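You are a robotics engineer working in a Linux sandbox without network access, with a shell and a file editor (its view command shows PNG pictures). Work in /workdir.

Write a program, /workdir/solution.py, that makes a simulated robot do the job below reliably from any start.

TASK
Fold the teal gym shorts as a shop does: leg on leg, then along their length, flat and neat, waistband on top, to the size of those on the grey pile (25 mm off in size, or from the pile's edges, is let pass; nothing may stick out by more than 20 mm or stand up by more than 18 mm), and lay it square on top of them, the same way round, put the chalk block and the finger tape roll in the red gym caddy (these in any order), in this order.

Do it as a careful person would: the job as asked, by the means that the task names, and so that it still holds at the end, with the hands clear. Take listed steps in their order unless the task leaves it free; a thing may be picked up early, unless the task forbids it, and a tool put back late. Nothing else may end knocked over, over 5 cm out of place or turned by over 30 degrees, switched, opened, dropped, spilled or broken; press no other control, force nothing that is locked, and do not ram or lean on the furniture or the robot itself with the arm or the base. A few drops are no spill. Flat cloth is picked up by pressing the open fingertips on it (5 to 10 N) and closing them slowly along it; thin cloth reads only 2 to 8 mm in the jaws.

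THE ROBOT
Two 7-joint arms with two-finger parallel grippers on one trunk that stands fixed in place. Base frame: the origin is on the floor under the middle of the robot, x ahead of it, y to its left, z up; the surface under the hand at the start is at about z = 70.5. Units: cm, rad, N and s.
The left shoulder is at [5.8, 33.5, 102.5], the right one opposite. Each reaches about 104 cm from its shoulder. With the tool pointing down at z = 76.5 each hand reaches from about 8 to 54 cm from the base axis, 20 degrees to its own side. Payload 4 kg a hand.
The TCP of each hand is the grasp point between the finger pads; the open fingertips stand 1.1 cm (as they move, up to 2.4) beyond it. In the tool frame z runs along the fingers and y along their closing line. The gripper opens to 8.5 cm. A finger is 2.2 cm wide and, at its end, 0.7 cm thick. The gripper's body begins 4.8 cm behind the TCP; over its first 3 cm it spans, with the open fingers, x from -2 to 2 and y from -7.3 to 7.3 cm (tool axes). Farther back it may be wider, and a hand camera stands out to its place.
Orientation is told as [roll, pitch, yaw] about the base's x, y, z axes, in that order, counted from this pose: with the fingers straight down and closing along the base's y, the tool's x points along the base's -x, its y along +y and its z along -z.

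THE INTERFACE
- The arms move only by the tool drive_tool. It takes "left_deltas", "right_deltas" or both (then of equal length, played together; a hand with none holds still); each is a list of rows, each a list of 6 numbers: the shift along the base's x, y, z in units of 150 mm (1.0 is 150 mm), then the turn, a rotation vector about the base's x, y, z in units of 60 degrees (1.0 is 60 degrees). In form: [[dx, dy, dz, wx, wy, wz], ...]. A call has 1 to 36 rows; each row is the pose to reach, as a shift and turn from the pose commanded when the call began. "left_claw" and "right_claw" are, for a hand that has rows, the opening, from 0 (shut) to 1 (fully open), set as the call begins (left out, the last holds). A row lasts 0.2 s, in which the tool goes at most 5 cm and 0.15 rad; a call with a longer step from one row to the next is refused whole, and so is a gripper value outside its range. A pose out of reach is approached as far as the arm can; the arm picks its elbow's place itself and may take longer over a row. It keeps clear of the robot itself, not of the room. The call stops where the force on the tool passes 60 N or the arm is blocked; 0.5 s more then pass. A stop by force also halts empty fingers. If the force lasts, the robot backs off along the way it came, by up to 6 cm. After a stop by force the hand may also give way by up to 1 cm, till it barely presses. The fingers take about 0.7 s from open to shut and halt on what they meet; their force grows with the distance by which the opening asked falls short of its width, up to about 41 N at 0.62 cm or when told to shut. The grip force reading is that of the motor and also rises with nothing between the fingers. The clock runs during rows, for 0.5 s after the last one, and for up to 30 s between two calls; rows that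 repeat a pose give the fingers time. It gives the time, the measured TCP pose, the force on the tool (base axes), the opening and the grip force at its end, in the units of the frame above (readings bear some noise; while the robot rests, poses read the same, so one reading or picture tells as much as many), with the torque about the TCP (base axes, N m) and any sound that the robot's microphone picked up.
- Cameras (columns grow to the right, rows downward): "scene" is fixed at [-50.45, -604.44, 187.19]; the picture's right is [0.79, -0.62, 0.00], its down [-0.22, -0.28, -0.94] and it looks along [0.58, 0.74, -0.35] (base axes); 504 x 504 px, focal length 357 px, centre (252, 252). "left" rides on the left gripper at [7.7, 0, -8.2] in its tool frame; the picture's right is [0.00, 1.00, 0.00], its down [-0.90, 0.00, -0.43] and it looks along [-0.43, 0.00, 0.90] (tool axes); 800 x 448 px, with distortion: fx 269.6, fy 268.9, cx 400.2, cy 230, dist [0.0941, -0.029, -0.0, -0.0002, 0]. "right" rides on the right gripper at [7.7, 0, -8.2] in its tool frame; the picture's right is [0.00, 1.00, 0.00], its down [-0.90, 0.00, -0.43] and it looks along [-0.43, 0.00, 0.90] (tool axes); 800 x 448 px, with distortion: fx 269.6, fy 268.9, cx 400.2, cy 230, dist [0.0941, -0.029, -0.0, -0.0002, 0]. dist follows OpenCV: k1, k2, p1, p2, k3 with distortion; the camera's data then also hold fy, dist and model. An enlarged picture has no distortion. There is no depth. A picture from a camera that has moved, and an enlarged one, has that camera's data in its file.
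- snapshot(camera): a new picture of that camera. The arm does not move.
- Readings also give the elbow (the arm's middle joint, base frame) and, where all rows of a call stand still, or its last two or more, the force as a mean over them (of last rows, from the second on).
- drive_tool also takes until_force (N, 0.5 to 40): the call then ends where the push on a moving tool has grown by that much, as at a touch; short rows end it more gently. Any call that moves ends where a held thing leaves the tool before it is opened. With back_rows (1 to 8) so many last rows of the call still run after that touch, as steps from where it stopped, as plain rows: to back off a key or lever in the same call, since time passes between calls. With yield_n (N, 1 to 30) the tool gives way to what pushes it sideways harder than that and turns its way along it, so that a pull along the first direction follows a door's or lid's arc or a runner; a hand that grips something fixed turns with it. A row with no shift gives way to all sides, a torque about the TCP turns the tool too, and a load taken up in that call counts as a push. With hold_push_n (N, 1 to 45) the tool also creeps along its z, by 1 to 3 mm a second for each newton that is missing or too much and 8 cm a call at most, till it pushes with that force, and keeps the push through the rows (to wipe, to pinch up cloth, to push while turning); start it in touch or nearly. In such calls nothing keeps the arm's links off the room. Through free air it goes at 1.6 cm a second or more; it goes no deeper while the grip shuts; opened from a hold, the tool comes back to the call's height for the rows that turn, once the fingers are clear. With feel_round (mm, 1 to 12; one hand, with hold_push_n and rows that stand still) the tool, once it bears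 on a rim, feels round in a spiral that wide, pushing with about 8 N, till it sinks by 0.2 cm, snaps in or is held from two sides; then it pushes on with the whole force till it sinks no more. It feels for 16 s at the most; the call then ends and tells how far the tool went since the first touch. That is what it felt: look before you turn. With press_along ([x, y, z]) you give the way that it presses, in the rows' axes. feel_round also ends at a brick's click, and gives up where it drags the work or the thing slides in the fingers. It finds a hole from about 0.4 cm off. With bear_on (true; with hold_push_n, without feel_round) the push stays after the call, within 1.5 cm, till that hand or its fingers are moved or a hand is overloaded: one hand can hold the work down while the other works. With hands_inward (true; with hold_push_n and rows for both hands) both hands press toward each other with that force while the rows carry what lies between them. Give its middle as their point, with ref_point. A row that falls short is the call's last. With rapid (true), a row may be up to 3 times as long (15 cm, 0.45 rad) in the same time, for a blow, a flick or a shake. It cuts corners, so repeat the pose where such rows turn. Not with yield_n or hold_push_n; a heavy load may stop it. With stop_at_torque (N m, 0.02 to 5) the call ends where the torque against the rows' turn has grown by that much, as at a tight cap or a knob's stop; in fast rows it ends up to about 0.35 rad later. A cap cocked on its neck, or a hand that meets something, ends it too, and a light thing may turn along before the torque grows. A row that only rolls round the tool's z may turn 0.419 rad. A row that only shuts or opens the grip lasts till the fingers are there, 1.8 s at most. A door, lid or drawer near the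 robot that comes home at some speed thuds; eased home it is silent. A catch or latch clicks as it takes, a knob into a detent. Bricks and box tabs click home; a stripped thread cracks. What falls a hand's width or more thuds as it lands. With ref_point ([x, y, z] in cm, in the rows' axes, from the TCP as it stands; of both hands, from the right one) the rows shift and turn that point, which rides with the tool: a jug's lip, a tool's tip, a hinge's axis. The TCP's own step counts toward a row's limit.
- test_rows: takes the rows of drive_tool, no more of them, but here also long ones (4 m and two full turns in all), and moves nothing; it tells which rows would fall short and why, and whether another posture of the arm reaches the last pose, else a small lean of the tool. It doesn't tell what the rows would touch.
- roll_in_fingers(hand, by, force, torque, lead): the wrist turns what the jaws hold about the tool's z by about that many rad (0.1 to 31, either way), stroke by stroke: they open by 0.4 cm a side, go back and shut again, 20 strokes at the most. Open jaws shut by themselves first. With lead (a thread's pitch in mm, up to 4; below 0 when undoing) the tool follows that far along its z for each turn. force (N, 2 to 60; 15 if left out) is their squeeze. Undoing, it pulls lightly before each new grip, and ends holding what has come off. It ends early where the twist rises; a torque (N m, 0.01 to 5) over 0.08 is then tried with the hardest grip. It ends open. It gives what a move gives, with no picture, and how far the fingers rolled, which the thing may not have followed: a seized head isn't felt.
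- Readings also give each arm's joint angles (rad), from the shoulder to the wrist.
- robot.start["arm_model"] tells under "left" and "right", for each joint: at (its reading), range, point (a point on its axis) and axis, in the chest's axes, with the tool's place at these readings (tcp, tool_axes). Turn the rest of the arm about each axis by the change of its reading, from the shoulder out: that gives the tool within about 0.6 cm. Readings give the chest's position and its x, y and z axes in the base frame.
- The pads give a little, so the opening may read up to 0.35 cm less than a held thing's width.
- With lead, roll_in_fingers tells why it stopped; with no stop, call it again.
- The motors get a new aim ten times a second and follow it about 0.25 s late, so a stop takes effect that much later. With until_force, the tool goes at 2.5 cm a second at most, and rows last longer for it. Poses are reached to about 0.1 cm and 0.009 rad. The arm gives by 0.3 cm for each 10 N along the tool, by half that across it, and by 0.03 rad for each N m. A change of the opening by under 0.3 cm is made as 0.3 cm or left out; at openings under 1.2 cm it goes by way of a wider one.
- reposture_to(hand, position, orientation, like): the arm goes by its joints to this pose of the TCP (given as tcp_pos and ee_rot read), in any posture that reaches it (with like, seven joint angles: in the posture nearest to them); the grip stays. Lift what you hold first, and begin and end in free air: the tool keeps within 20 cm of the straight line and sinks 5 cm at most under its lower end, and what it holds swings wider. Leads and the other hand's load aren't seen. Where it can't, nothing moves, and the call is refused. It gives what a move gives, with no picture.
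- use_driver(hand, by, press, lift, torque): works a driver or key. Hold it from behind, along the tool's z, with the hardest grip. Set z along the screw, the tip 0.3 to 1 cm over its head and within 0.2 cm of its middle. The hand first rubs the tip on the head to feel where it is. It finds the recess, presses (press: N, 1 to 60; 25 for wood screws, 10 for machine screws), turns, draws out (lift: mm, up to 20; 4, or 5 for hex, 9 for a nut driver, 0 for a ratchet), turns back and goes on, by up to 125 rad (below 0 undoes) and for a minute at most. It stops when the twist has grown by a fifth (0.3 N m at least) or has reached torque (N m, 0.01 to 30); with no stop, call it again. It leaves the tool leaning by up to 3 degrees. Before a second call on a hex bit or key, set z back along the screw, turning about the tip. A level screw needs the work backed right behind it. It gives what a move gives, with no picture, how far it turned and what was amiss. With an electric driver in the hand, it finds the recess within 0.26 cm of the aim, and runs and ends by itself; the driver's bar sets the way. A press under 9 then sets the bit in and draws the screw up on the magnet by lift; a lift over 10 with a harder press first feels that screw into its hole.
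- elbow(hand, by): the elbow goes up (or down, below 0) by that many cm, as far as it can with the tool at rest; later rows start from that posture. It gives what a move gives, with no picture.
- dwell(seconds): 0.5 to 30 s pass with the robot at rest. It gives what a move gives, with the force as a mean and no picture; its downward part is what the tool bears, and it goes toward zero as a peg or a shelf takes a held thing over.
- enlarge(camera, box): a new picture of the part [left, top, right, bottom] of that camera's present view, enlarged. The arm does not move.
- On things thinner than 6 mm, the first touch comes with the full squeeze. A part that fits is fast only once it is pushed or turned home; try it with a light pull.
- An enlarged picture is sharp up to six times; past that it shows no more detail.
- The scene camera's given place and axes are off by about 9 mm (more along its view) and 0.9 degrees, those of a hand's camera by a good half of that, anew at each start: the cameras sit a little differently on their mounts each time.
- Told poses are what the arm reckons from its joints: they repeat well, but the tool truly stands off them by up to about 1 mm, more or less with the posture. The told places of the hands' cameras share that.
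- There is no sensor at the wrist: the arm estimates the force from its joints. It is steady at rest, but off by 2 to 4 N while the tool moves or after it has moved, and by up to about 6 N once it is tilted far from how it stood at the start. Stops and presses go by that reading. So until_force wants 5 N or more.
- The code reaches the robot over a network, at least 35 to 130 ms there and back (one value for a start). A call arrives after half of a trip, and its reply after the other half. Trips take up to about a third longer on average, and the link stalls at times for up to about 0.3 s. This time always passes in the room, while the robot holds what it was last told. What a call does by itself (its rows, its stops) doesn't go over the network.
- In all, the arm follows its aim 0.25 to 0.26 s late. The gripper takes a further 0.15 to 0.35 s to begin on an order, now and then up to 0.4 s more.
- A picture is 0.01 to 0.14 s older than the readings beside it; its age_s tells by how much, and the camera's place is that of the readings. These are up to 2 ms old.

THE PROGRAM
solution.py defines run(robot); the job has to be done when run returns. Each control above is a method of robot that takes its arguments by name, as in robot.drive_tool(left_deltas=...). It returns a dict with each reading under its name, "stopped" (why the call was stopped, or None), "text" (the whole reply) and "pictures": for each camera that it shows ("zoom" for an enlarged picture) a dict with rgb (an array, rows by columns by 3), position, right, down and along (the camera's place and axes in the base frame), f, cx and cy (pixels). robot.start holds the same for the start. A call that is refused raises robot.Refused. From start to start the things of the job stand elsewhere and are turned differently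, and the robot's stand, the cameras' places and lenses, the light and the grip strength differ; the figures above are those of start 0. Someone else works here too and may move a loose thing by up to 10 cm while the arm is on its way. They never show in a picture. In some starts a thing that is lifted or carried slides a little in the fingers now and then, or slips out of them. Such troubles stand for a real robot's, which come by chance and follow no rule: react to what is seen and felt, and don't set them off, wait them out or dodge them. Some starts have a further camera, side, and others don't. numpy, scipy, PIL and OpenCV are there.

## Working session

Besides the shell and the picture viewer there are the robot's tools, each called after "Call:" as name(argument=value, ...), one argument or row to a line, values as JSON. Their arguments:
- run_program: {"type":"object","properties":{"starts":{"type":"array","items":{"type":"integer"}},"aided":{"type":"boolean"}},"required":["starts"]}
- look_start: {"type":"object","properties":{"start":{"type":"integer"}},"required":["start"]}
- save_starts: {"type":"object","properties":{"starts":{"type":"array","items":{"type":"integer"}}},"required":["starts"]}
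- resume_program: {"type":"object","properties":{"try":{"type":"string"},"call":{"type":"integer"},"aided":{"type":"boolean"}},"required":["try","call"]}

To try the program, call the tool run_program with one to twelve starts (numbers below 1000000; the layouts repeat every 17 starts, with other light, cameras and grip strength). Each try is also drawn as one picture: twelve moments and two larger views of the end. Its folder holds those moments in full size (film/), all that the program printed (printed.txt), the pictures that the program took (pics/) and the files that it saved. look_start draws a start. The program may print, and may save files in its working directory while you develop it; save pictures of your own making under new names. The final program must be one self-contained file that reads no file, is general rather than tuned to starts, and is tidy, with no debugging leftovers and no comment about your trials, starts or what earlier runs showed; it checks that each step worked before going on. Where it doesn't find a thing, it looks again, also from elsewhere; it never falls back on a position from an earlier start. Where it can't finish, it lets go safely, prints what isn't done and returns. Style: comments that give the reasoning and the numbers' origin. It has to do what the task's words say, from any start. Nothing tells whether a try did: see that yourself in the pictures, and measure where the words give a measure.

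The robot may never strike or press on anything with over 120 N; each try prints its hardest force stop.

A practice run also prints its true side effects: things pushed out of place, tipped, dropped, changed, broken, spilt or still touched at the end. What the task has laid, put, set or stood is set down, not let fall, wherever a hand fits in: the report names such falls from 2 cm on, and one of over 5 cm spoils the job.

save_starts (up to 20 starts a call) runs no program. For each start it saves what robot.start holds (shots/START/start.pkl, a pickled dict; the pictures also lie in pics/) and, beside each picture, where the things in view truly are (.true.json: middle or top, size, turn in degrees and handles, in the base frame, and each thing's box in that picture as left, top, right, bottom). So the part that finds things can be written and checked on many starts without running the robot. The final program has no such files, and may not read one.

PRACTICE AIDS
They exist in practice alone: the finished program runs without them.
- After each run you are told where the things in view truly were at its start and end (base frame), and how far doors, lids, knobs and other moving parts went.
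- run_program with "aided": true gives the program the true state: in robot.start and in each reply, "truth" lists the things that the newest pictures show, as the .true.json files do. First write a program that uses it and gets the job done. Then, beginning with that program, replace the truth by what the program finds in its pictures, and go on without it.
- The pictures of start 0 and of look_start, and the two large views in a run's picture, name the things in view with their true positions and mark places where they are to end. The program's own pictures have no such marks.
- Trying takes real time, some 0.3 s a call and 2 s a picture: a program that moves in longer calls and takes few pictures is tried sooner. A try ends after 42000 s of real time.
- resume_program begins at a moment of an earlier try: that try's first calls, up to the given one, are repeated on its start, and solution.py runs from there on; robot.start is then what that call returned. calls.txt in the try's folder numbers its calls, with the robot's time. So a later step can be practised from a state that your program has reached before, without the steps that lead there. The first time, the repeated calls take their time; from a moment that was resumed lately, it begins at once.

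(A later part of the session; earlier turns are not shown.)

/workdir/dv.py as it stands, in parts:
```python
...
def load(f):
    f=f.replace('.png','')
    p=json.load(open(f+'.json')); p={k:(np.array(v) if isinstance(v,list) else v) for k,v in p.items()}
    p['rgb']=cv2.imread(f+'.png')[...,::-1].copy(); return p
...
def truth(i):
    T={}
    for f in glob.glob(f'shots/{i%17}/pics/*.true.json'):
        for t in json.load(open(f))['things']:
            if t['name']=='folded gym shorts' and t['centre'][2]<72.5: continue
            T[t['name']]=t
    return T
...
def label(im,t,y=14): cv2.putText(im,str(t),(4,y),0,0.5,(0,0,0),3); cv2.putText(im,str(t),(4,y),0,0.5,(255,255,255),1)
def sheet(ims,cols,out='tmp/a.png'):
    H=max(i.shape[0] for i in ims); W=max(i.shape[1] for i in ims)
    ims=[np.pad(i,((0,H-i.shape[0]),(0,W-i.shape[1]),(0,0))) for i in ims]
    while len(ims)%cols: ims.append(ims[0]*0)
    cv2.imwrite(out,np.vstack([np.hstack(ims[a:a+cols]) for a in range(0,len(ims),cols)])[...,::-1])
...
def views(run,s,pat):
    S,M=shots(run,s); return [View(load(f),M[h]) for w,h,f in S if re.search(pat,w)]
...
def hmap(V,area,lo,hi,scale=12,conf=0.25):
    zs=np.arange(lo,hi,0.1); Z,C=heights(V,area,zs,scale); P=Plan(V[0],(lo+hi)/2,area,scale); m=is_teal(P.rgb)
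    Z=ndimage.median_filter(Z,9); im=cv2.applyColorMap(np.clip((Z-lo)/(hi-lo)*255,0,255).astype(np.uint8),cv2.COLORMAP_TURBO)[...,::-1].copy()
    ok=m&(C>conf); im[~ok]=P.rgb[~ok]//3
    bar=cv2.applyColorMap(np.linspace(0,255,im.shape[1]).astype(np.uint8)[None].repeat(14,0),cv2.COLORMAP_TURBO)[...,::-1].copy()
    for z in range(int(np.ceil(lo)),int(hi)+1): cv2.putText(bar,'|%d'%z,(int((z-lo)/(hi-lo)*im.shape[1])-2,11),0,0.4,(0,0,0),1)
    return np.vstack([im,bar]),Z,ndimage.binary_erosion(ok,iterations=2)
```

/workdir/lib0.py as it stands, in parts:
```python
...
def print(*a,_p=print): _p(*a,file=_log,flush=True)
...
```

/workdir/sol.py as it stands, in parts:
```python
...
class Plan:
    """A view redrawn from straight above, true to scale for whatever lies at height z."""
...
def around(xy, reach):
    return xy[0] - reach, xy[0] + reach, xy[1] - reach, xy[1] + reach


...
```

```bash
cd /workdir; cat src/dev.py; cat x6.py; cat mk.sh; cat t2.py; cat t8.py; cat dv.py; cat ed.py
```

```text
# ================================================================= development hooks
import time, sys, traceback
np.set_printoptions(suppress=True, precision=2, linewidth=200)
_log = open('log.txt', 'w')
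def log(*a): print(*a, file=_log, flush=True)
_known = {}
_calls = [0]
class Spy:
    def __init__(s, robot): s._r = robot; s.start = robot.start; s.Refused = robot.Refused; s.take(robot.start)
    def take(s, rep):
        t = rep.get('truth') or []
        for x in (t['things'] if isinstance(t, dict) else t):
            if x['name'] == 'folded gym shorts' and x['centre'][2] < 72.5: continue
            _known[x['name']] = x
    def __getattr__(s, name):
        def call(**k):
            rep = getattr(s._r, name)(**k); s.take(rep); _calls[0] += 1
            f = sys._getframe(1); who = []
            while f:
                if isinstance(f.f_locals.get('self'), Job) or f.f_code.co_name.startswith('dev_'): who.append('%s:%d' % (f.f_code.co_name, f.f_lineno))
                f = f.f_back
            txt = '%3d %s %s' % (_calls[0], name[:5] + ('-' + k['camera'][0] if 'camera' in k else ''), '<'.join(who[:2]))
            if name in ('drive_tool', 'reposture_to', 'dwell'):
                txt += ' t=%.0f' % rep['clock']
                for h in HANDS:
                    if h + '_deltas' in k or k.get('hand') == h:
                        txt += ' %s%s w%.2f g%.0f F%s q%s' % (h[0].upper(), np.round(rep[h + '_tcp_pos'], 1), rep[h + '_grip_width'], rep[h + '_finger_force'], np.round(rep[h + '_contact_force']).astype(int), np.round(rep[h + '_joint angles'], 1))
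                if rep['stopped']: txt += ' STOP ' + rep['stopped'][:70]
                for line in rep['text'].split('\n'):
                    if 'short' in line and 'shorts' not in line or 'sound' in line or 'heard' in line: txt += ' !! ' + line[:150]
            log(' '.join(txt.split()))
            return rep
        return call
def teal_truth():
    t = _known.get('teal gym shorts')
    return t and ' '.join(str(t[k]).replace(' ', '') for k in ('own_corners', 'neck', 'lies_open', 'top_z', 'corners'))
def show(x):
    if isinstance(x, Box): return 'Box(%s %s %.1f)' % (x.centre, x.size, np.degrees(x.turn))
    if isinstance(x, Cloth): return 'Cloth(%s area %.0f cut %s)' % (x.centre, x.area, x.cut_off)
    return str(x)
def traced(owner, name):
    inner = owner[name] if isinstance(owner, dict) else getattr(owner, name)
    def outer(*a, **k):
        r = inner(*a, **k); log('  >>', name, show(r)); return r
    if isinstance(owner, dict): owner[name] = outer
    else: setattr(owner, name, outer)
for _n in ('find_pile', 'find_caddy', 'find_chalk', 'find_tape', 'hanging_corner'): traced(globals(), _n)
CHALK = CHALK._replace(find=find_chalk); TAPE = TAPE._replace(find=find_tape)
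for _n in ('draw_taut', 'view_lane', 'view_pile', 'find_corner', 'closing_line'): traced(Job, _n)
traced(Spread, 'inseams')
def staged(name):
    inner = getattr(Job, name)
    def outer(*a, **k):
        try: return inner(*a, **k)
        finally: log('==', name, teal_truth())
    setattr(Job, name, outer)
for _n in ('lift_by_corner', 'take_second_corner', 'lay_open', 'leg_on_leg', 'fold_onto_pile', 'view_lane', 'view_pile'): staged(_n)
_mount = camera_mount
def camera_mount(views):
    m = _mount(views); log('  >> mount', ' '.join('%.4f' % v for v in m)); return m
_run = run
def run(robot):
    t0 = time.time()
    try: (dev_main if 'dev_main' in globals() else _run)(Spy(robot))
    except Exception: log(traceback.format_exc()); print(traceback.format_exc()[-90:])
    log('real %.0f' % (time.time() - t0))

def dev_own(k): return np.array(_known['teal gym shorts']['own_corners'][k])
def dev_top(): return _known['teal gym shorts']['top_z']
_await = Job.await_corner
def _await2(job):
    c = _await(job); t = job.arms.tips('right'); B = dev_own(2)
    log('AWAIT az %.0f r %.1f (true %.0f %.1f) face %.0f err' % (np.degrees(bearing(c - t)), length((c - t)[:2]), np.degrees(bearing(B - t)), length((B - t)[:2]), np.degrees(job.arms.pose['right'][3] + PI)), np.round(c - B, 1), 'abs', B.tolist(), t.tolist()); return c
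Job.await_corner = _await2
def dev_stereo(job,hand,area,z,moves):
    arms=job.arms; p0=arms.pose[hand]
    for d in moves:
        if any(d): arms.go({hand:shifted(p0,*d)},rest=1)
        v=arms.look(hand); arms.look_closer(hand,v,area,z)
def dev_measure(job):
    c=job.view_lane(); lo,hi=c.outline.min(0)-3,c.outline.max(0)+3
    dev_stereo(job,'right',(lo[0],hi[0],lo[1],hi[1]),72,[(0,0,0)])
    return c
def dev_take(job,holder,taker,k,roll,deep,dz,op):
    arms=job.arms; P=[]
    for _ in range(6):
        arms.look(holder); B=dev_own(k); T=arms.tips(holder); P.append(B)
        log('HANG',holder,B-T,'az %.0f'%np.degrees(bearing(B-T)),'abs',B.tolist(),T.tolist())
        if len(P)>1 and length(P[-1]-P[-2])<0.7: break
        job.robot.dwell(seconds=0.5)
    B=np.mean(P[-2:],0); s=SIDE[taker]
    az=s*np.clip(s*bearing(B-T)+(0.15 if taker=='left' else 0),1.0,1.7); out=np.array([*unit(az),0])
    grasp=tip_pose(taker,B-deep*out+[0,0,dz],az+roll,-1.1*out[:2]); clear=shifted(grasp,*(10*out+[0,0,3]))
    arms.go({taker:clear},step=3,jaws={taker:op}); arms.look(taker)
    arms.go({taker:grasp},step=3); arms.look(taker)
    arms.set_jaws({taker:0}); arms.look(taker); log('REL shut',taker,dev_own(k)-arms.tips(taker),arms.opening(taker))
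    job.check_hold(HANDS)
def dev_regrasp(job):
    arms=job.arms
    y=np.clip(job.lane+16,-4,6); top=job.hang_pose(y,-1.2,'left'); out=np.array([*unit(-1.3),0])
    mid={h:tip_pose(h,[41,y-9+SIDE[h]*13,114+SIDE[h]*3],SIDE[h]*PI/2,(0.1,-0.45*SIDE[h])) for h in HANDS}
    low=tip_pose('right',np.array([42,y,HANG_Z-29.5])+8*out,-1.3,-1.0*out[:2])
    arms.go(mid,{'left':top,'right':low},step=3.5)
    arms.set_jaws({'right':OPEN}); arms.go({'right':shifted(low,*(18*out+[0,0,3]))},step=3,rest=3)
    dev_take(job,'left','right',3,0,3.0,0.8,OPEN)
def dev_press(job,force):
    arms=job.arms; P=job.pile
    for a,l,yaw in ((-10.5,11,PI),(-11,3,PI),(-11.5,-9,PI),(-5,-10,1.5*PI),(3,-8,1.5*PI)):
        R=lambda z:{'left':tip_pose('left',[*P.at(a,l),z],yaw+P.turn,None,4)}
        arms.move(R(81),R(75.5),jaws={'left':4},step=3); arms.set_jaws({'left':4},rows=4,hold_push_n=force,press_along=[0,0,-1])
        if arms.move(R(81),step=3): arms.move(R(81),step=3)
def dev_main(robot):
    global FOLD_LINE,FOLD_SKEW,NOSE
    I=which(robot); k=VAR.index(I); G=k//3
    FOLD_LINE,FOLD_SKEW,NOSE=((26.3,.6,2.4),(25.1,.6,2.4),(27,0,2.4))[k%3]
    log('VAR',I,'G',G,FOLD_LINE,FOLD_SKEW)
    job=Job(robot); arms=job.arms
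    job.survey()
    job.lift_by_corner(); log('REL A',dev_own(3)-arms.tips('right'),arms.opening('right'))
    if G==0: job.take_second_corner(); log('REL shut',dev_own(2)-arms.tips('left'),arms.opening('left'))
    elif G<3: dev_take(job,'right','left',2,-0.7,4.0,0.8,OPEN)
    else: dev_take(job,'right','left',2,0,3.0,1.2,5)
    if G>1: dev_regrasp(job)
    job.lay_open()
    s=Spread(dev_measure(job)); log('SPREAD %.1f %.1f %.0f'%(s.width,s.length,s.cloth.area),'A',dev_own(3)-[*s.corners['right'],TABLE],'B',dev_own(2)-[*s.corners['left'],TABLE],dev_top())
    if s.cloth.area<1700: raise Failed('area')
    job.leg_on_leg(s)
    h=Halved(dev_measure(job)); log('HALVED',h.box.size,'%.0f'%h.cloth.area,dev_top())
    job.fold_onto_pile(h)
    b=job.view_pile(); log('PACKET',job.pile.offset(b.centre),b.size,dev_top())
    eye=arms.pose['left']
    dev_stereo(job,'left',around(job.pile.centre,19),76,[(0,4,0),(10,4,-2),(5,12,0)])
    arms.go({'right':tcp_pose('right',[45,-25,105],-0.1)})
    dev_press(job,(12,35)[k%2])
    arms.go({'left':eye},rest=1,jaws={'left':OPEN}); arms.look('left'); log('FLAT',(12,35)[k%2],dev_top())
    dev_stereo(job,'left',around(job.pile.centre,19),76,[(0,4,0),(10,4,-2),(5,12,0)])
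VAR=[0,1,2,3,4,5,6,7,8,9,10,11]
#!/bin/bash
# mk.sh            : final solution.py ; mk.sh dev [exp.py] : with hooks
cd /workdir; cat src/p1_core.py src/p2_see.py src/p3_job.py > sol.py
if [ -z "$1" ]; then cp sol.py solution.py; else shift; cat sol.py src/dev.py keys.py "$@" > solution.py; fi
python3 -m py_compile solution.py
from dv import *
import ast,sys
run=sys.argv[1]; ims=[]
for s in map(int,sys.argv[2:]):
    V=views(run,s,'enlar dev_stereo:.*<dev_measure')
    L=[l.split() for l in open(f'runs/{run}_start{s}/log.txt') if l.startswith('== view_lane')]
    own=np.array(ast.literal_eval(L[0][2])); c=own[2:].mean(0); area=(c[0]-50,c[0]+4,c[1]-29,c[1]+28)
    P=Plan(V[0],71.5,area,7); im=P.rgb.copy()
    for p in own: dot(im,P,p,(255,0,0),2)
    label(im,s); ims.append(im)
    own=np.array(ast.literal_eval(L[1][2])); c=own[2:].mean(0); area=(c[0]-50,c[0]+4,c[1]-18,c[1]+20)
    P=Plan(V[1],72,area,7); im=P.rgb.copy()
    for p in own: dot(im,P,p,(255,0,0),2)
    ims.append(im)
    V=views(run,s,'enlar dev_stereo:.*<dev_main')[:3]; C=truth(s)['folded gym shorts']['centre']; area=around(C,19)
    ims.append(Plan(V[0],76,area,10).rgb); ims.append(hmap(V,area,74,80,10)[0])
sheet(ims,4)
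from dv import *
ims=[]
for s in (0,7,2,3):
    V=views('014',s,'enlar dev_stereo:.*<dev_main'); C=truth(s)['folded gym shorts']['centre']; area=around(C,19)
    ims+= [hmap(V[:3],area,74,80,9)[0],hmap(V[3:],area,74,80,9)[0]]
for s in range(12):
    try: V=views('013',s,'enlar dev_stereo:.*<dev_main')
    except Exception as e: continue
    if len(V)<3: continue
    C=truth(s)['folded gym shorts']['centre']; area=around(C,19); im=hmap(V[:3],area,74,80,9)[0]; label(im,'013 %d'%s); ims.append(im)
sheet(ims,4)
"""offline helpers"""
import json,glob,subprocess,re,pickle
from sol import *
np.set_printoptions(suppress=True,precision=2,linewidth=200)
def load(f):
    f=f.replace('.png','')
    p=json.load(open(f+'.json')); p={k:(np.array(v) if isinstance(v,list) else v) for k,v in p.items()}
    p['rgb']=cv2.imread(f+'.png')[...,::-1].copy(); return p
def pk(run,s,idx): return subprocess.check_output(['./pk',run,str(s),idx]).decode().split()
def truth(i):
    T={}
    for f in glob.glob(f'shots/{i%17}/pics/*.true.json'):
        for t in json.load(open(f))['things']:
            if t['name']=='folded gym shorts' and t['centre'][2]<72.5: continue
            T[t['name']]=t
    return T
def px(plan,xy): return np.round((plan.corner-np.asarray(xy)[...,:2])*plan.scale).astype(np.int32)[...,::-1]
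def dot(im,plan,xy,c=(255,255,0),r=3): cv2.circle(im,tuple(map(int,px(plan,xy))),r,c,-1)
def rect(im,plan,b,c=(255,255,0),size=None):
    a,l=(b.size if size is None else np.array(size))/2
    cv2.polylines(im,[np.ascontiguousarray(px(plan,np.array([b.at(a,l),b.at(a,-l),b.at(-a,-l),b.at(-a,l)])))],True,c,1)
def label(im,t,y=14): cv2.putText(im,str(t),(4,y),0,0.5,(0,0,0),3); cv2.putText(im,str(t),(4,y),0,0.5,(255,255,255),1)
def sheet(ims,cols,out='tmp/a.png'):
    H=max(i.shape[0] for i in ims); W=max(i.shape[1] for i in ims)
    ims=[np.pad(i,((0,H-i.shape[0]),(0,W-i.shape[1]),(0,0))) for i in ims]
    while len(ims)%cols: ims.append(ims[0]*0)
    cv2.imwrite(out,np.vstack([np.hstack(ims[a:a+cols]) for a in range(0,len(ims),cols)])[...,::-1])
def pics(run,s,kind=''):
    return sorted(f for f in glob.glob(f'runs/{run}_start{s}/pics/*{kind}.png') if '/000_' not in f)
def mounts(run,s):
    M=[np.array(l.split()[2:],float) for l in open(f'runs/{run}_start{s}/log.txt') if '>> mount' in l]
    return dict(zip(HANDS,M))
def shots(run,s):
    """[(who, hand, View)] in order"""
    L=[l.split() for l in open(f'runs/{run}_start{s}/log.txt') if re.match(r'\d+ (snaps|enlar)-',l)]
    M=mounts(run,s); F=pics(run,s); assert len(L)==len(F),(len(L),len(F))
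    return [(l[1][:5]+' '+l[2],{'l':'left','r':'right'}[l[1][-1]],f) for l,f in zip(L,F)],M
def views(run,s,pat):
    S,M=shots(run,s); return [View(load(f),M[h]) for w,h,f in S if re.search(pat,w)]
def heights(V,area,zs,scale=12,win=11):
    def hp(p):
        g=np.log(p.rgb.astype(np.float32).sum(-1)+30); return cv2.GaussianBlur(g,(0,0),1.0)-cv2.GaussianBlur(g,(0,0),4)
    B=lambda a:cv2.GaussianBlur(a,(0,0),win/2)
    C=[]
    for z in zs:
        G=[hp(Plan(v,z,area,scale)) for v in V]; G=[g/np.sqrt(cv2.GaussianBlur(g*g,(0,0),3)+1e-6) for g in G]
        C.append(sum(B(a*b) for a,b in itertools.combinations(G,2))/max(1,len(V)*(len(V)-1)/2))
    C=np.array(C); return zs[C.argmax(0)],C.max(0)
def hmap(V,area,lo,hi,scale=12,conf=0.25):
    zs=np.arange(lo,hi,0.1); Z,C=heights(V,area,zs,scale); P=Plan(V[0],(lo+hi)/2,area,scale); m=is_teal(P.rgb)
    Z=ndimage.median_filter(Z,9); im=cv2.applyColorMap(np.clip((Z-lo)/(hi-lo)*255,0,255).astype(np.uint8),cv2.COLORMAP_TURBO)[...,::-1].copy()
    ok=m&(C>conf); im[~ok]=P.rgb[~ok]//3
    bar=cv2.applyColorMap(np.linspace(0,255,im.shape[1]).astype(np.uint8)[None].repeat(14,0),cv2.COLORMAP_TURBO)[...,::-1].copy()
    for z in range(int(np.ceil(lo)),int(hi)+1): cv2.putText(bar,'|%d'%z,(int((z-lo)/(hi-lo)*im.shape[1])-2,11),0,0.4,(0,0,0),1)
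    return np.vstack([im,bar]),Z,ndimage.binary_erosion(ok,iterations=2)
def sub(f,a,b,n=1):
    s=open(f).read(); assert s.count(a)>=1,(f,a); open(f,'w').write(s.replace(a,b) if n==0 else s.replace(a,b,n))
c,s,j='src/p1_core.py','src/p2_see.py','src/p3_job.py'
```

```bash
cd /workdir; python3 t2.py 016 0 1 2; cp tmp/a.png tmp/a1.png; python3 t2.py 016 3 4 5; cp tmp/a.png tmp/a2.png; python3 t2.py 016 9 10 11; cp tmp/a.png tmp/a3.png; python3 -c "
import json,glob
for f in glob.glob('shots/0/pics/*.true.json'):
    d=json.load(open(f))
    print(f,[k for k in d])
    for t in d['things']:
        if 'short' in t['name']: print(json.dumps(t))
"
```

```text
shots/0/pics/000_scene.true.json ['time_s', 'things']
{"name": "teal gym shorts", "centre": [55.5, -17.3, 74.0], "corners": [[60.4, -5.2, 70.7], [47.6, -5.4, 70.9], [51.5, -28.8, 70.6], [64.5, -24.2, 74.8]], "top_z": 82.7, "own_corners": [[60.4, -18.4, 70.6], [59.9, -6.6, 70.6], [48.8, -5.4, 71.0], [46.5, -20.2, 70.7]], "lies_open": 0.18, "neck": [53.4, -9.6, 70.6], "box": [56, 199, 73, 208]}
{"name": "folded gym shorts", "centre": [49.6, 31.5, 73.3], "size": [31.7, 27.8, 1.6], "yaw": -88.0, "tilt": 0, "foot_top_z": [72.5, 74.1], "box": [43, 197, 63, 203]}
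{"name": "folded gym shorts", "centre": [48.8, 31.3, 71.7], "size": [31.7, 27.8, 1.6], "yaw": -91.0, "tilt": 0, "foot_top_z": [70.6, 72.7]}
shots/0/pics/000_right.true.json ['time_s', 'things']
{"name": "teal gym shorts", "centre": [55.5, -17.3, 74.0], "corners": [[60.4, -5.2, 70.7], [47.6, -5.4, 70.9], [51.5, -28.8, 70.6], [64.5, -24.2, 74.8]], "top_z": 82.7, "own_corners": [[60.4, -18.4, 70.6], [59.9, -6.6, 70.6], [48.8, -5.4, 71.0], [46.5, -20.2, 70.7]], "lies_open": 0.18, "neck": [53.4, -9.6, 70.6], "box": [370, 123, 553, 281]}
{"name": "folded gym shorts", "centre": [49.6, 31.5, 73.3], "size": [31.7, 27.8, 1.6], "yaw": -88.0, "tilt": 0, "foot_top_z": [72.5, 74.1], "box": [703, 39, 823, 259]}
{"name": "folded gym shorts", "centre": [48.8, 31.3, 71.7], "size": [31.7, 27.8, 1.6], "yaw": -91.0, "tilt": 0, "foot_top_z": [70.6, 72.7], "box": [695, 42, 813, 255]}
shots/0/pics/000_left.true.json ['time_s', 'things']
{"name": "teal gym shorts", "centre": [55.5, -17.3, 74.0], "corners": [[60.4, -5.2, 70.7], [47.6, -5.4, 70.9], [51.5, -28.8, 70.6], [64.5, -24.2, 74.8]], "top_z": 82.7, "own_corners": [[60.4, -18.4, 70.6], [59.9, -6.6, 70.6], [48.8, -5.4, 71.0], [46.5, -20.2, 70.7]], "lies_open": 0.18, "neck": [53.4, -9.6, 70.6]}
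{"name": "folded gym shorts", "centre": [49.6, 31.5, 73.3], "size": [31.7, 27.8, 1.6], "yaw": -88.0, "tilt": 0, "foot_top_z": [72.5, 74.1], "box": [8, 90, 310, 297]}
{"name": "folded gym shorts", "centre": [48.8, 31.3, 71.7], "size": [31.7, 27.8, 1.6], "yaw": -91.0, "tilt": 0, "foot_top_z": [70.6, 72.7], "box": [271, 107, 319, 292]}
```

View /workdir/tmp/a1.png

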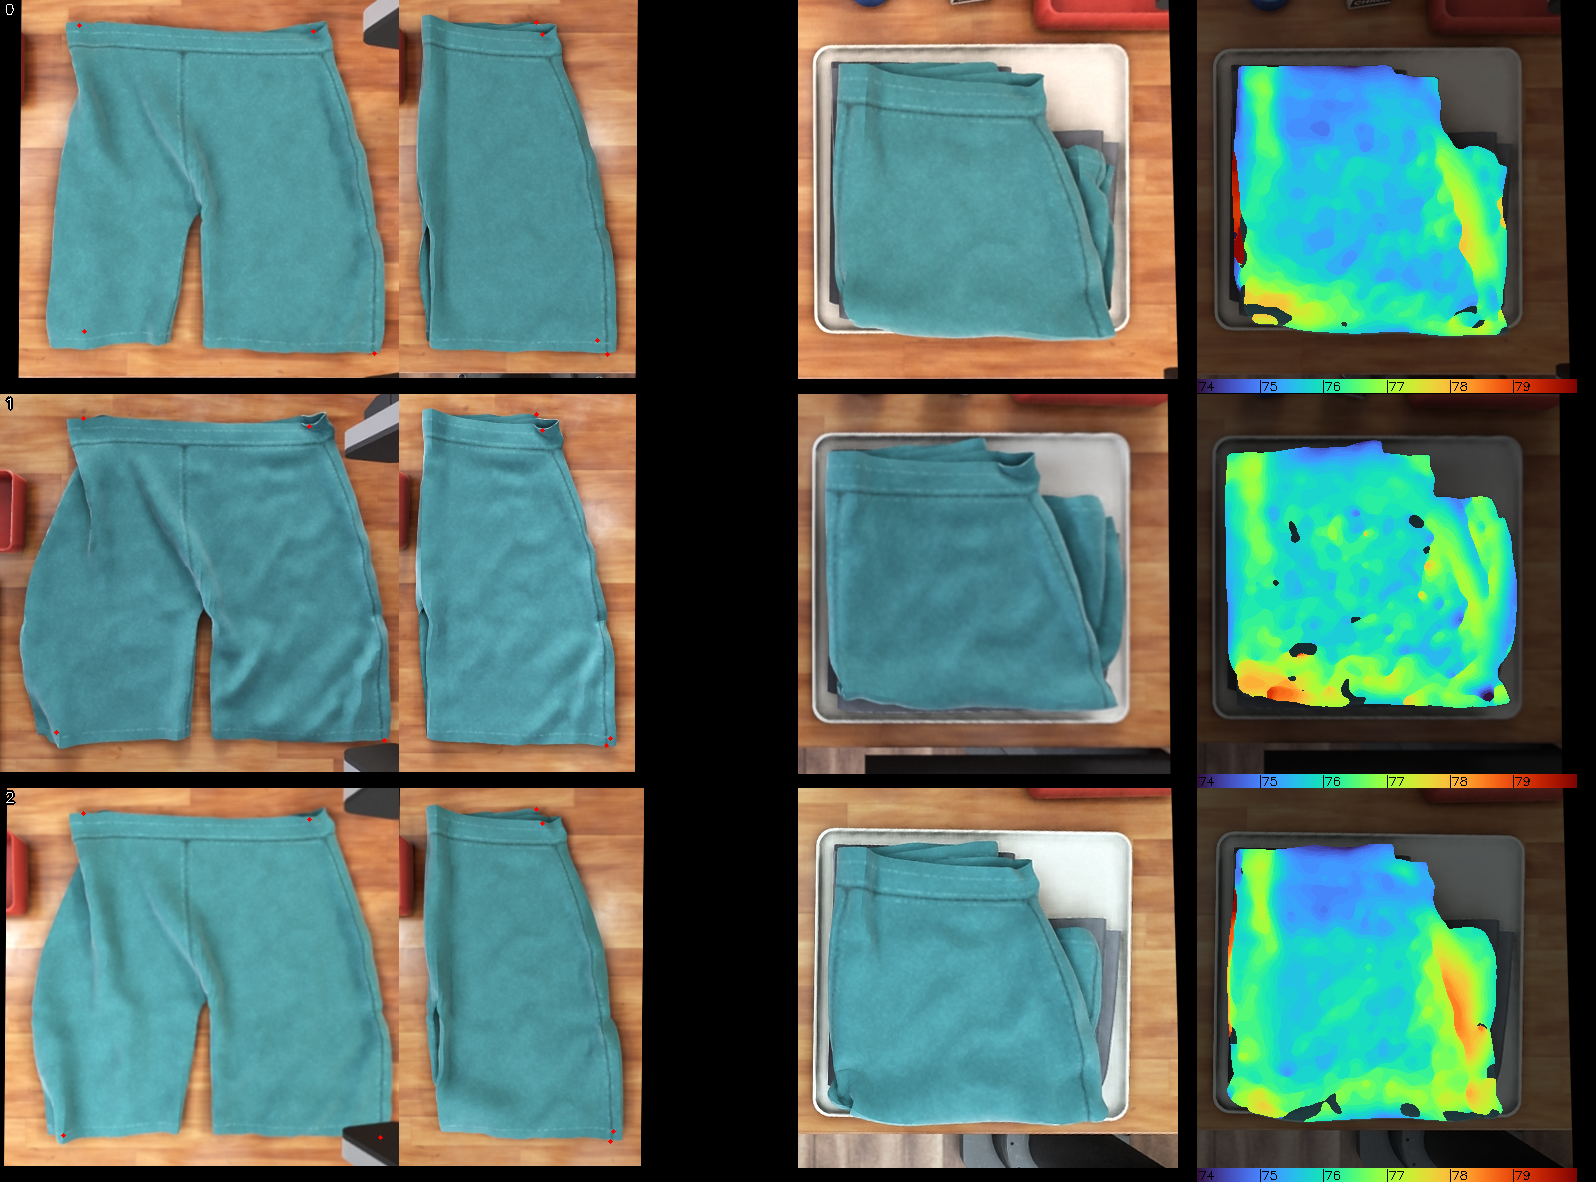

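View /workdir/tmp/a2.png

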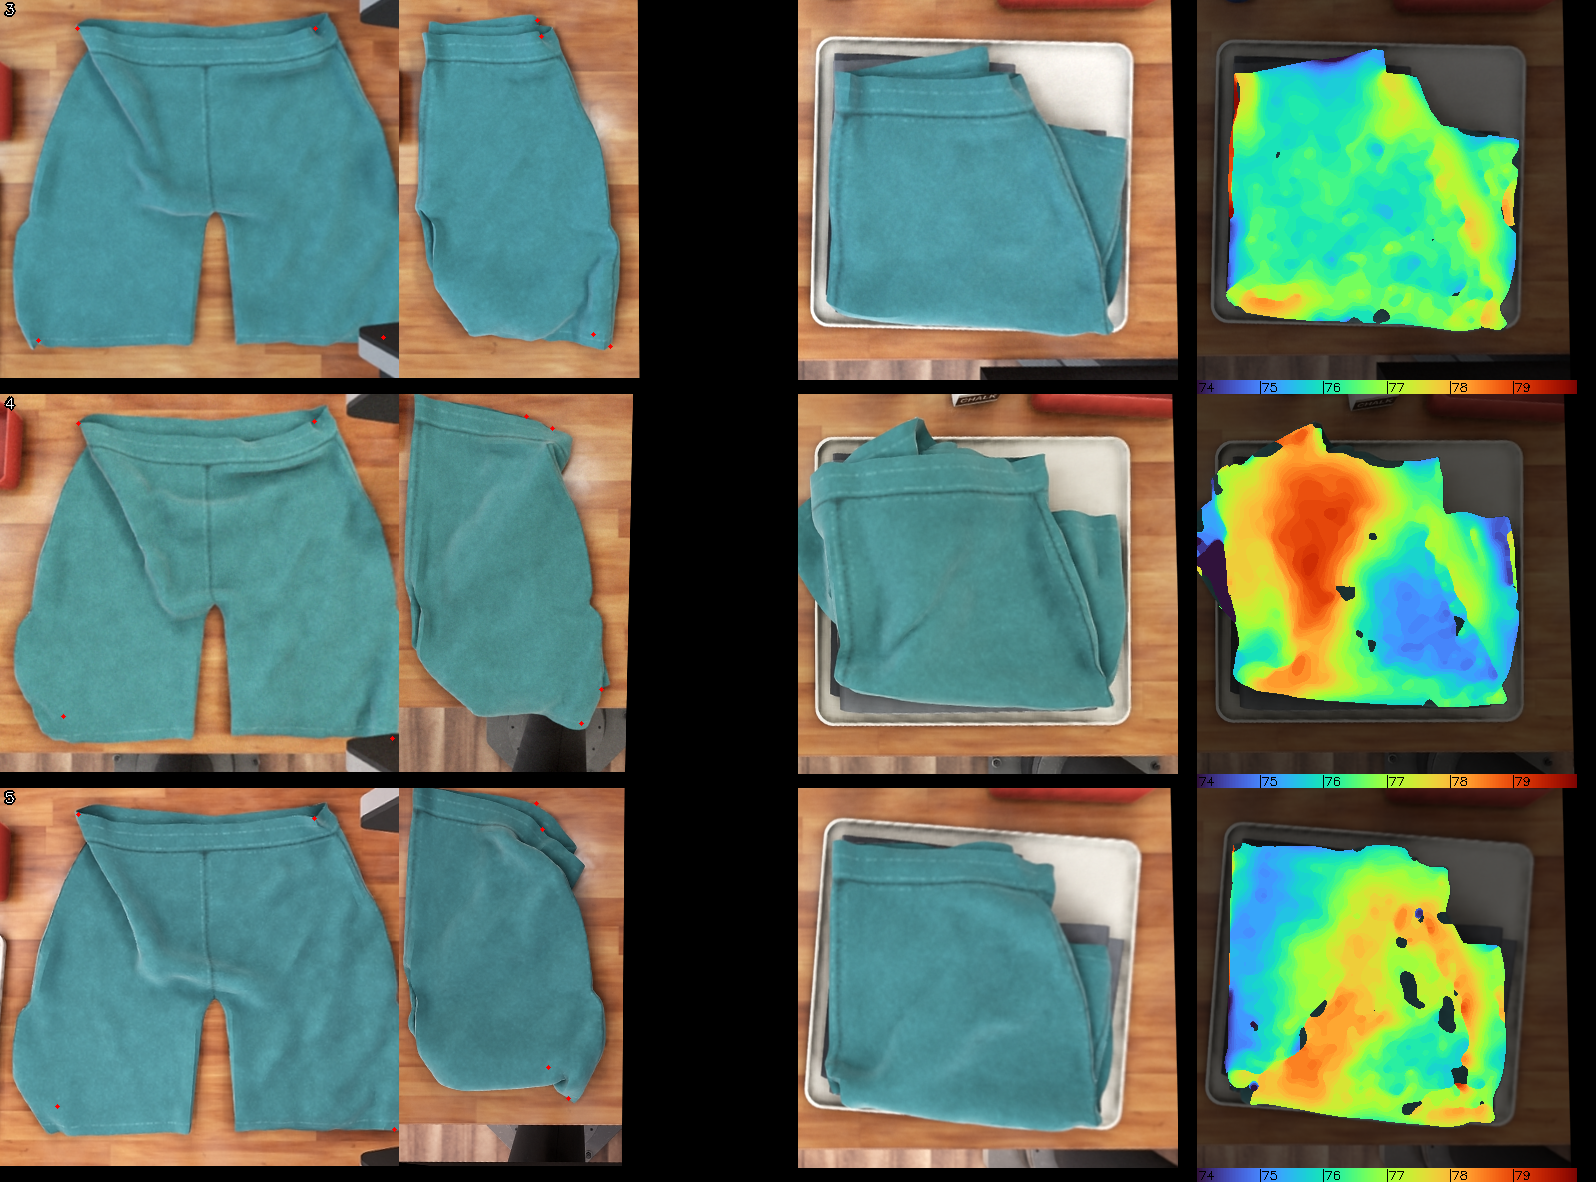

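View /workdir/tmp/a3.png

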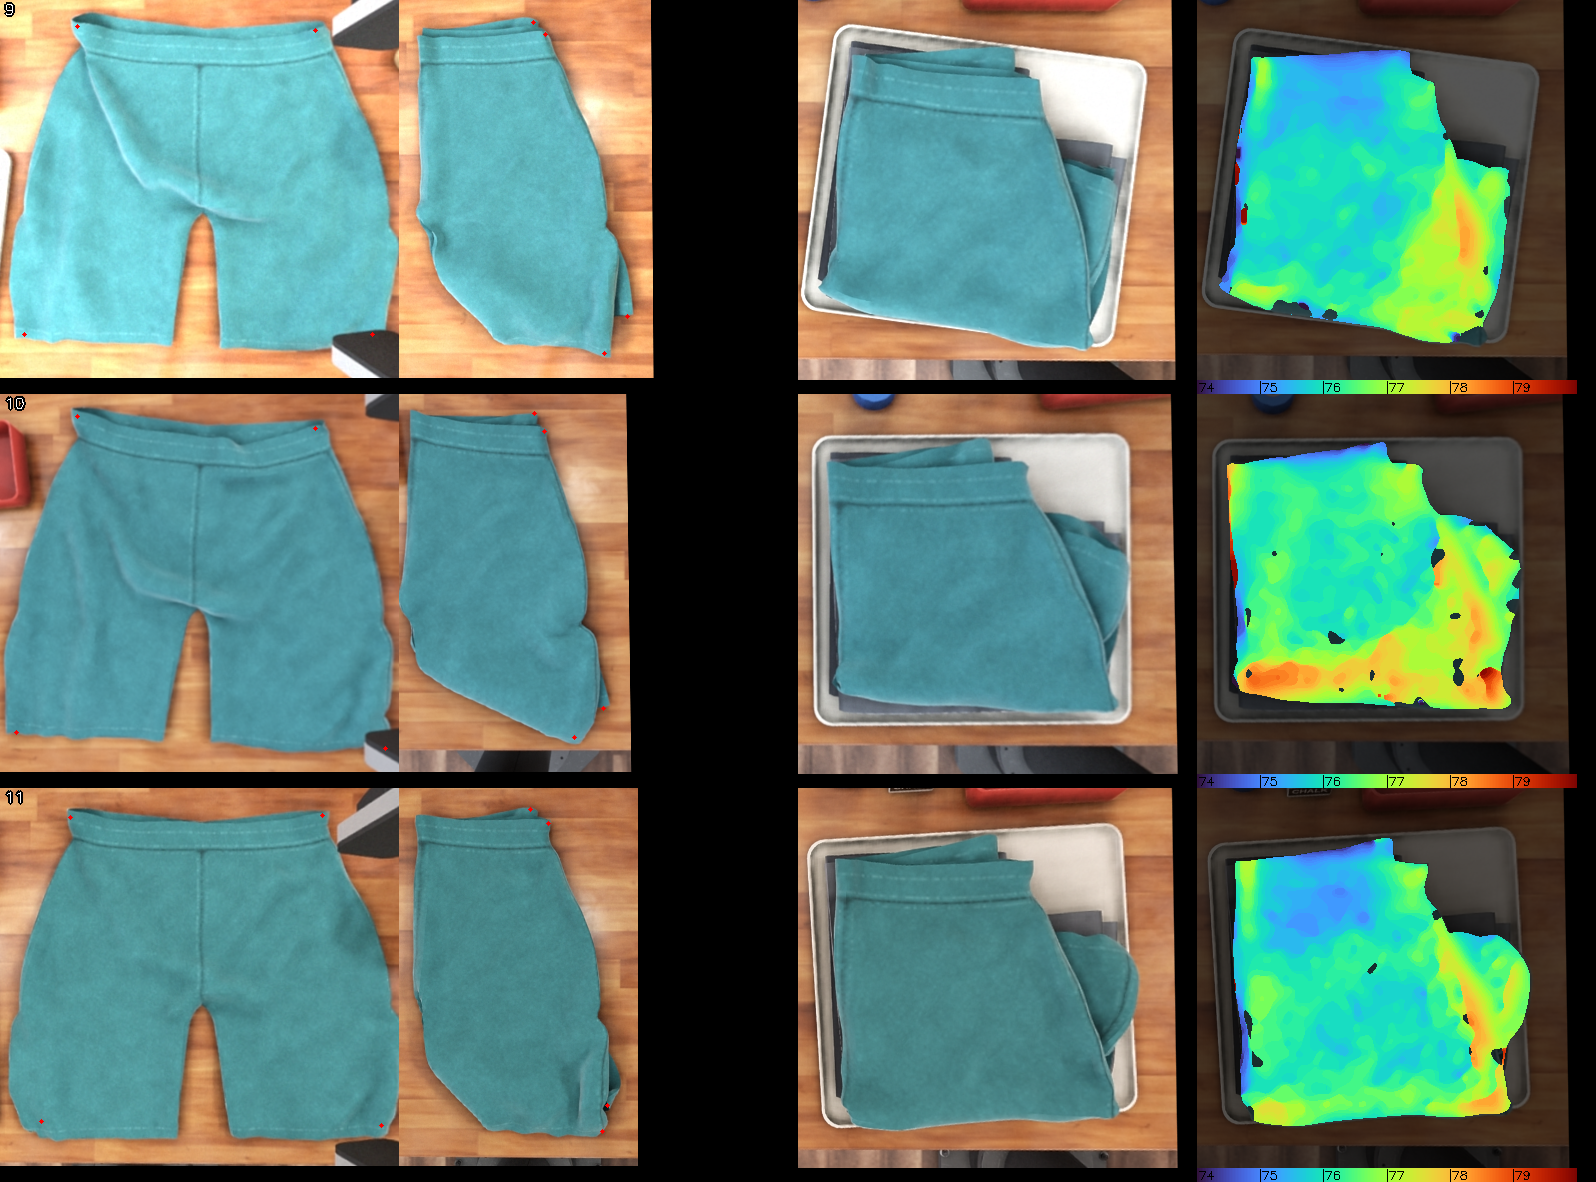

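```bash
cd /workdir; cat > t8.py <<'E'
from dv import *
import sys
run=sys.argv[1]; ims=[]
for s in map(int,sys.argv[2:]):
    V=views(run,s,'enlar dev_stereo:.*<dev_main'); C=truth(s)['folded gym shorts']['centre']; area=around(C,19)
    for W in (V[:3],V[-3:]):
        im,Z,ok=hmap(W,area,74,80,10); label(im,'%d med %.1f p99 %.1f max %.1f'%(s,np.median(Z[ok]),np.percentile(Z[ok],99),Z[ok].max())); ims.append(im)
    ims.append(Plan(V[-3],76,area,10).rgb)
sheet(ims,3)
E
python3 t8.py 016 0 1 2; cp tmp/a.png tmp/a1.png; grep -h "== view_pile\|FLAT" runs/016_start{0,1,2}/log.txt; grep -h "dev_press" runs/016_start{0,1}/log.txt | cut -c1-140
```

```text
== view_pile [[52.0,19.4,74.3],[53.6,20.3,75.7],[62.7,30.1,74.1],[60.4,28.0,75.3]] [62.2,45.6,76.7] 0.3 78.7 [[62.5,46.4,75.1],[36.3,44.9,76.1],[35.3,19.1,76.7],[61.2,25.8,76.1]]
FLAT 12 77.6
== view_pile [[43.8,22.1,74.3],[45.7,22.5,75.4],[52.1,33.9,74.5],[48.8,31.8,76.3]] [50.2,48.9,76.9] 0.31 78.8 [[50.6,50.0,75.4],[26.3,48.1,78.2],[25.3,21.4,76.7],[44.3,20.6,74.3]]
FLAT 35 77.3
== view_pile [[43.0,27.4,74.3],[45.6,25.8,75.3],[55.0,35.1,73.9],[52.0,34.0,75.9]] [53.9,50.7,77.0] 0.3 78.4 [[54.2,51.6,75.3],[28.2,51.8,75.8],[27.1,25.8,76.8],[53.1,31.7,75.0]]
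FLAT 12 77.6
78 drive dev_press:1060<dev_main:1084 t=135 L[39. 43.4 77.9] w4.09 g1 F[0 1 6] q[-0.5 0.6 -0.2 2.2 0.3 0.4 0. ]
79 drive dev_press:1060<dev_main:1084 t=136 L[39. 43.4 77.4] w4.09 g1 F[0 0 8] q[-0.5 0.6 -0.2 2.2 0.3 0.4 -0. ]
80 drive dev_press:1061<dev_main:1084 t=137 L[39. 43.5 83. ] w4.03 g0 F[0 0 0] q[-0.6 0.5 -0.3 2.1 0.3 0.6 0.1]
81 drive dev_press:1060<dev_main:1084 t=139 L[38.4 35.4 77.8] w4.09 g0 F[2 0 1] q[-0.2 0.6 -0.2 2.2 0.3 0.4 -0.2]
82 drive dev_press:1060<dev_main:1084 t=140 L[38.5 35.5 77.2] w4.09 g1 F[ 1 0 11] q[-0.2 0.6 -0.2 2.2 0.3 0.3 -0.2]
83 drive dev_press:1061<dev_main:1084 t=142 L[38.4 35.5 82.9] w4.09 g0 F[ 1 -1 0] q[-0.3 0.4 -0.3 2.2 0.2 0.5 -0.1]
84 drive dev_press:1060<dev_main:1084 t=144 L[37.9 23.5 77.8] w4.03 g0 F[ 0 -1 1] q[ 0.1 0.6 -0.2 2.2 0.3 0.4 -0.6]
85 drive dev_press:1060<dev_main:1084 t=145 L[37.8 23.5 77. ] w4.09 g1 F[0 0 8] q[ 0.2 0.6 -0.2 2.2 0.3 0.4 -0.6]
86 drive dev_press:1061<dev_main:1084 t=146 L[37.8 23.5 83. ] w4.03 g0 F[ 0 -1 0] q[ 0.1 0.4 -0.3 2.2 0.2 0.5 -0.5]
87 drive dev_press:1060<dev_main:1084 t=150 L[44.4 22.4 77.8] w4.09 g0 F[-1 0 1] q[ 0.4 0.6 0.2 2. -0.2 0.5 -1.6]
88 drive dev_press:1060<dev_main:1084 t=151 L[44.4 22.4 77. ] w4.09 g2 F[-2 0 11] q[ 0.4 0.7 0.1 2. -0.2 0.5 -1.7]
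89 drive dev_press:1061<dev_main:1084 t=152 L[44.2 22.4 82.9] w4.09 g0 F[0 0 0] q[ 0.4 0.5 0.2 2. -0.2 0.6 -1.7]
90 drive dev_press:1060<dev_main:1084 t=154 L[52.3 24.4 77.8] w4.09 g0 F[1 0 1] q[ 0.3 0.7 0.2 1.8 -0.2 0.7 -1.6]
91 drive dev_press:1060<dev_main:1084 t=155 L[52.4 24.4 77. ] w4.09 g1 F[-1 0 9] q[ 0.3 0.8 0.2 1.8 -0.2 0.7 -1.6]
92 drive dev_press:1061<dev_main:1084 t=156 L[52.2 24.3 82.9] w4.09 g0 F[0 0 0] q[ 0.3 0.6 0.2 1.7 -0.2 0.8 -1.6]
77 drive dev_press:1060<dev_main:1084 t=137 L[27.4 46.3 77.7] w4.03 g0 F[ 0 -1 2] q[-0.9 0.7 -0.5 2.2 0.4 0.7 0.1]
78 drive dev_press:1060<dev_main:1084 t=139 L[27.5 46.6 77. ] w3.96 g9 F[-3 2 31] q[-0.9 0.7 -0.4 2.2 0.5 0.6 0.1]
79 drive dev_press:1061<dev_main:1084 t=140 L[27.2 46. 82.1] w4.00 g0 F[ 3 -2 -1] q[-1. 0.5 -0.5 2.2 0.4 0.7 0.2] STOP stopped in row 3 (lef
80 drive dev_press:1061<dev_main:1084 t=141 L[27.3 46.2 83.2] w4.00 g0 F[ 1 -2 -2] q[-1. 0.5 -0.6 2.2 0.3 0.8 0.2]
81 drive dev_press:1060<dev_main:1084 t=143 L[27. 38.2 77.6] w4.00 g0 F[ 0 -2 3] q[-0.6 0.7 -0.4 2.2 0.4 0.7 -0.2]
82 drive dev_press:1060<dev_main:1084 t=144 L[27. 38.5 77.1] w4.14 g9 F[-2 4 29] q[-0.5 0.7 -0.4 2.2 0.4 0.7 -0.2]
83 drive dev_press:1061<dev_main:1084 t=146 L[27.1 37.9 82. ] w4.00 g0 F[ 2 -1 0] q[-0.6 0.6 -0.5 2.2 0.3 0.8 -0.1] STOP stopped in row 2 (l
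84 drive dev_press:1061<dev_main:1084 t=147 L[27.1 38.2 83.2] w4.03 g0 F[ 1 -3 0] q[-0.6 0.5 -0.5 2.2 0.3 0.9 -0.1]
85 drive dev_press:1060<dev_main:1084 t=149 L[26.3 25.7 77.6] w4.03 g0 F[ 1 -1 3] q[ 0. 0.7 -0.4 2.2 0.4 0.7 -0.8]
86 drive dev_press:1060<dev_main:1084 t=150 L[26.3 25.4 76.9] w4.00 g8 F[-2 -7 30] q[ 0. 0.7 -0.4 2.2 0.4 0.7 -0.8]
87 drive dev_press:1061<dev_main:1084 t=152 L[26.3 26. 82.2] w4.00 g0 F[ 2 -3 -2] q[-0. 0.5 -0.5 2.2 0.3 0.8 -0.7]
88 drive dev_press:1060<dev_main:1084 t=155 L[32.5 24.9 77.7] w4.00 g0 F[ 1 -2 2] q[ 0.3 0.6 -0. 2.2 0. 0.5 -1.9]
89 drive dev_press:1060<dev_main:1084 t=157 L[32.9 24.8 76.7] w4.11 g7 F[ 5 -2 26] q[ 0.3 0.6 -0. 2.2 0. 0.5 -1.9]
90 drive dev_press:1061<dev_main:1084 t=158 L[31.9 24.9 82.4] w5.00 g0 F[ 2 -2 1] q[ 0.3 0.4 -0. 2.3 0. 0.6 -1.9] STOP stopped in row 3 (lef
91 drive dev_press:1061<dev_main:1084 t=159 L[32.4 24.9 83.3] w4.03 g0 F[1 0 0] q[ 0.3 0.4 -0. 2.2 0. 0.6 -1.9]
92 drive dev_press:1060<dev_main:1084 t=161 L[40.2 26.8 77.7] w4.03 g0 F[ 2 -3 2] q[ 0.2 0.6 -0. 2.2 0. 0.4 -1.8]
93 drive dev_press:1060<dev_main:1084 t=163 L[40.4 26.8 77. ] w3.44 g0 F[ 0 -2 29] q[ 0.2 0.6 -0. 2.2 0. 0.4 -1.7]
94 drive dev_press:1061<dev_main:1084 t=164 L[39.8 26.9 82. ] w3.85 g0 F[ 1 -2 -2] q[ 0.2 0.5 -0. 2.2 0. 0.5 -1.7] STOP stopped in row 3 (le
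95 drive dev_press:1061<dev_main:1084 t=165 L[40.2 26.9 83.3] w3.85 g0 F[ 0 -2 0] q[ 0.2 0.4 0. 2.1 0. 0.6 -1.7]
```

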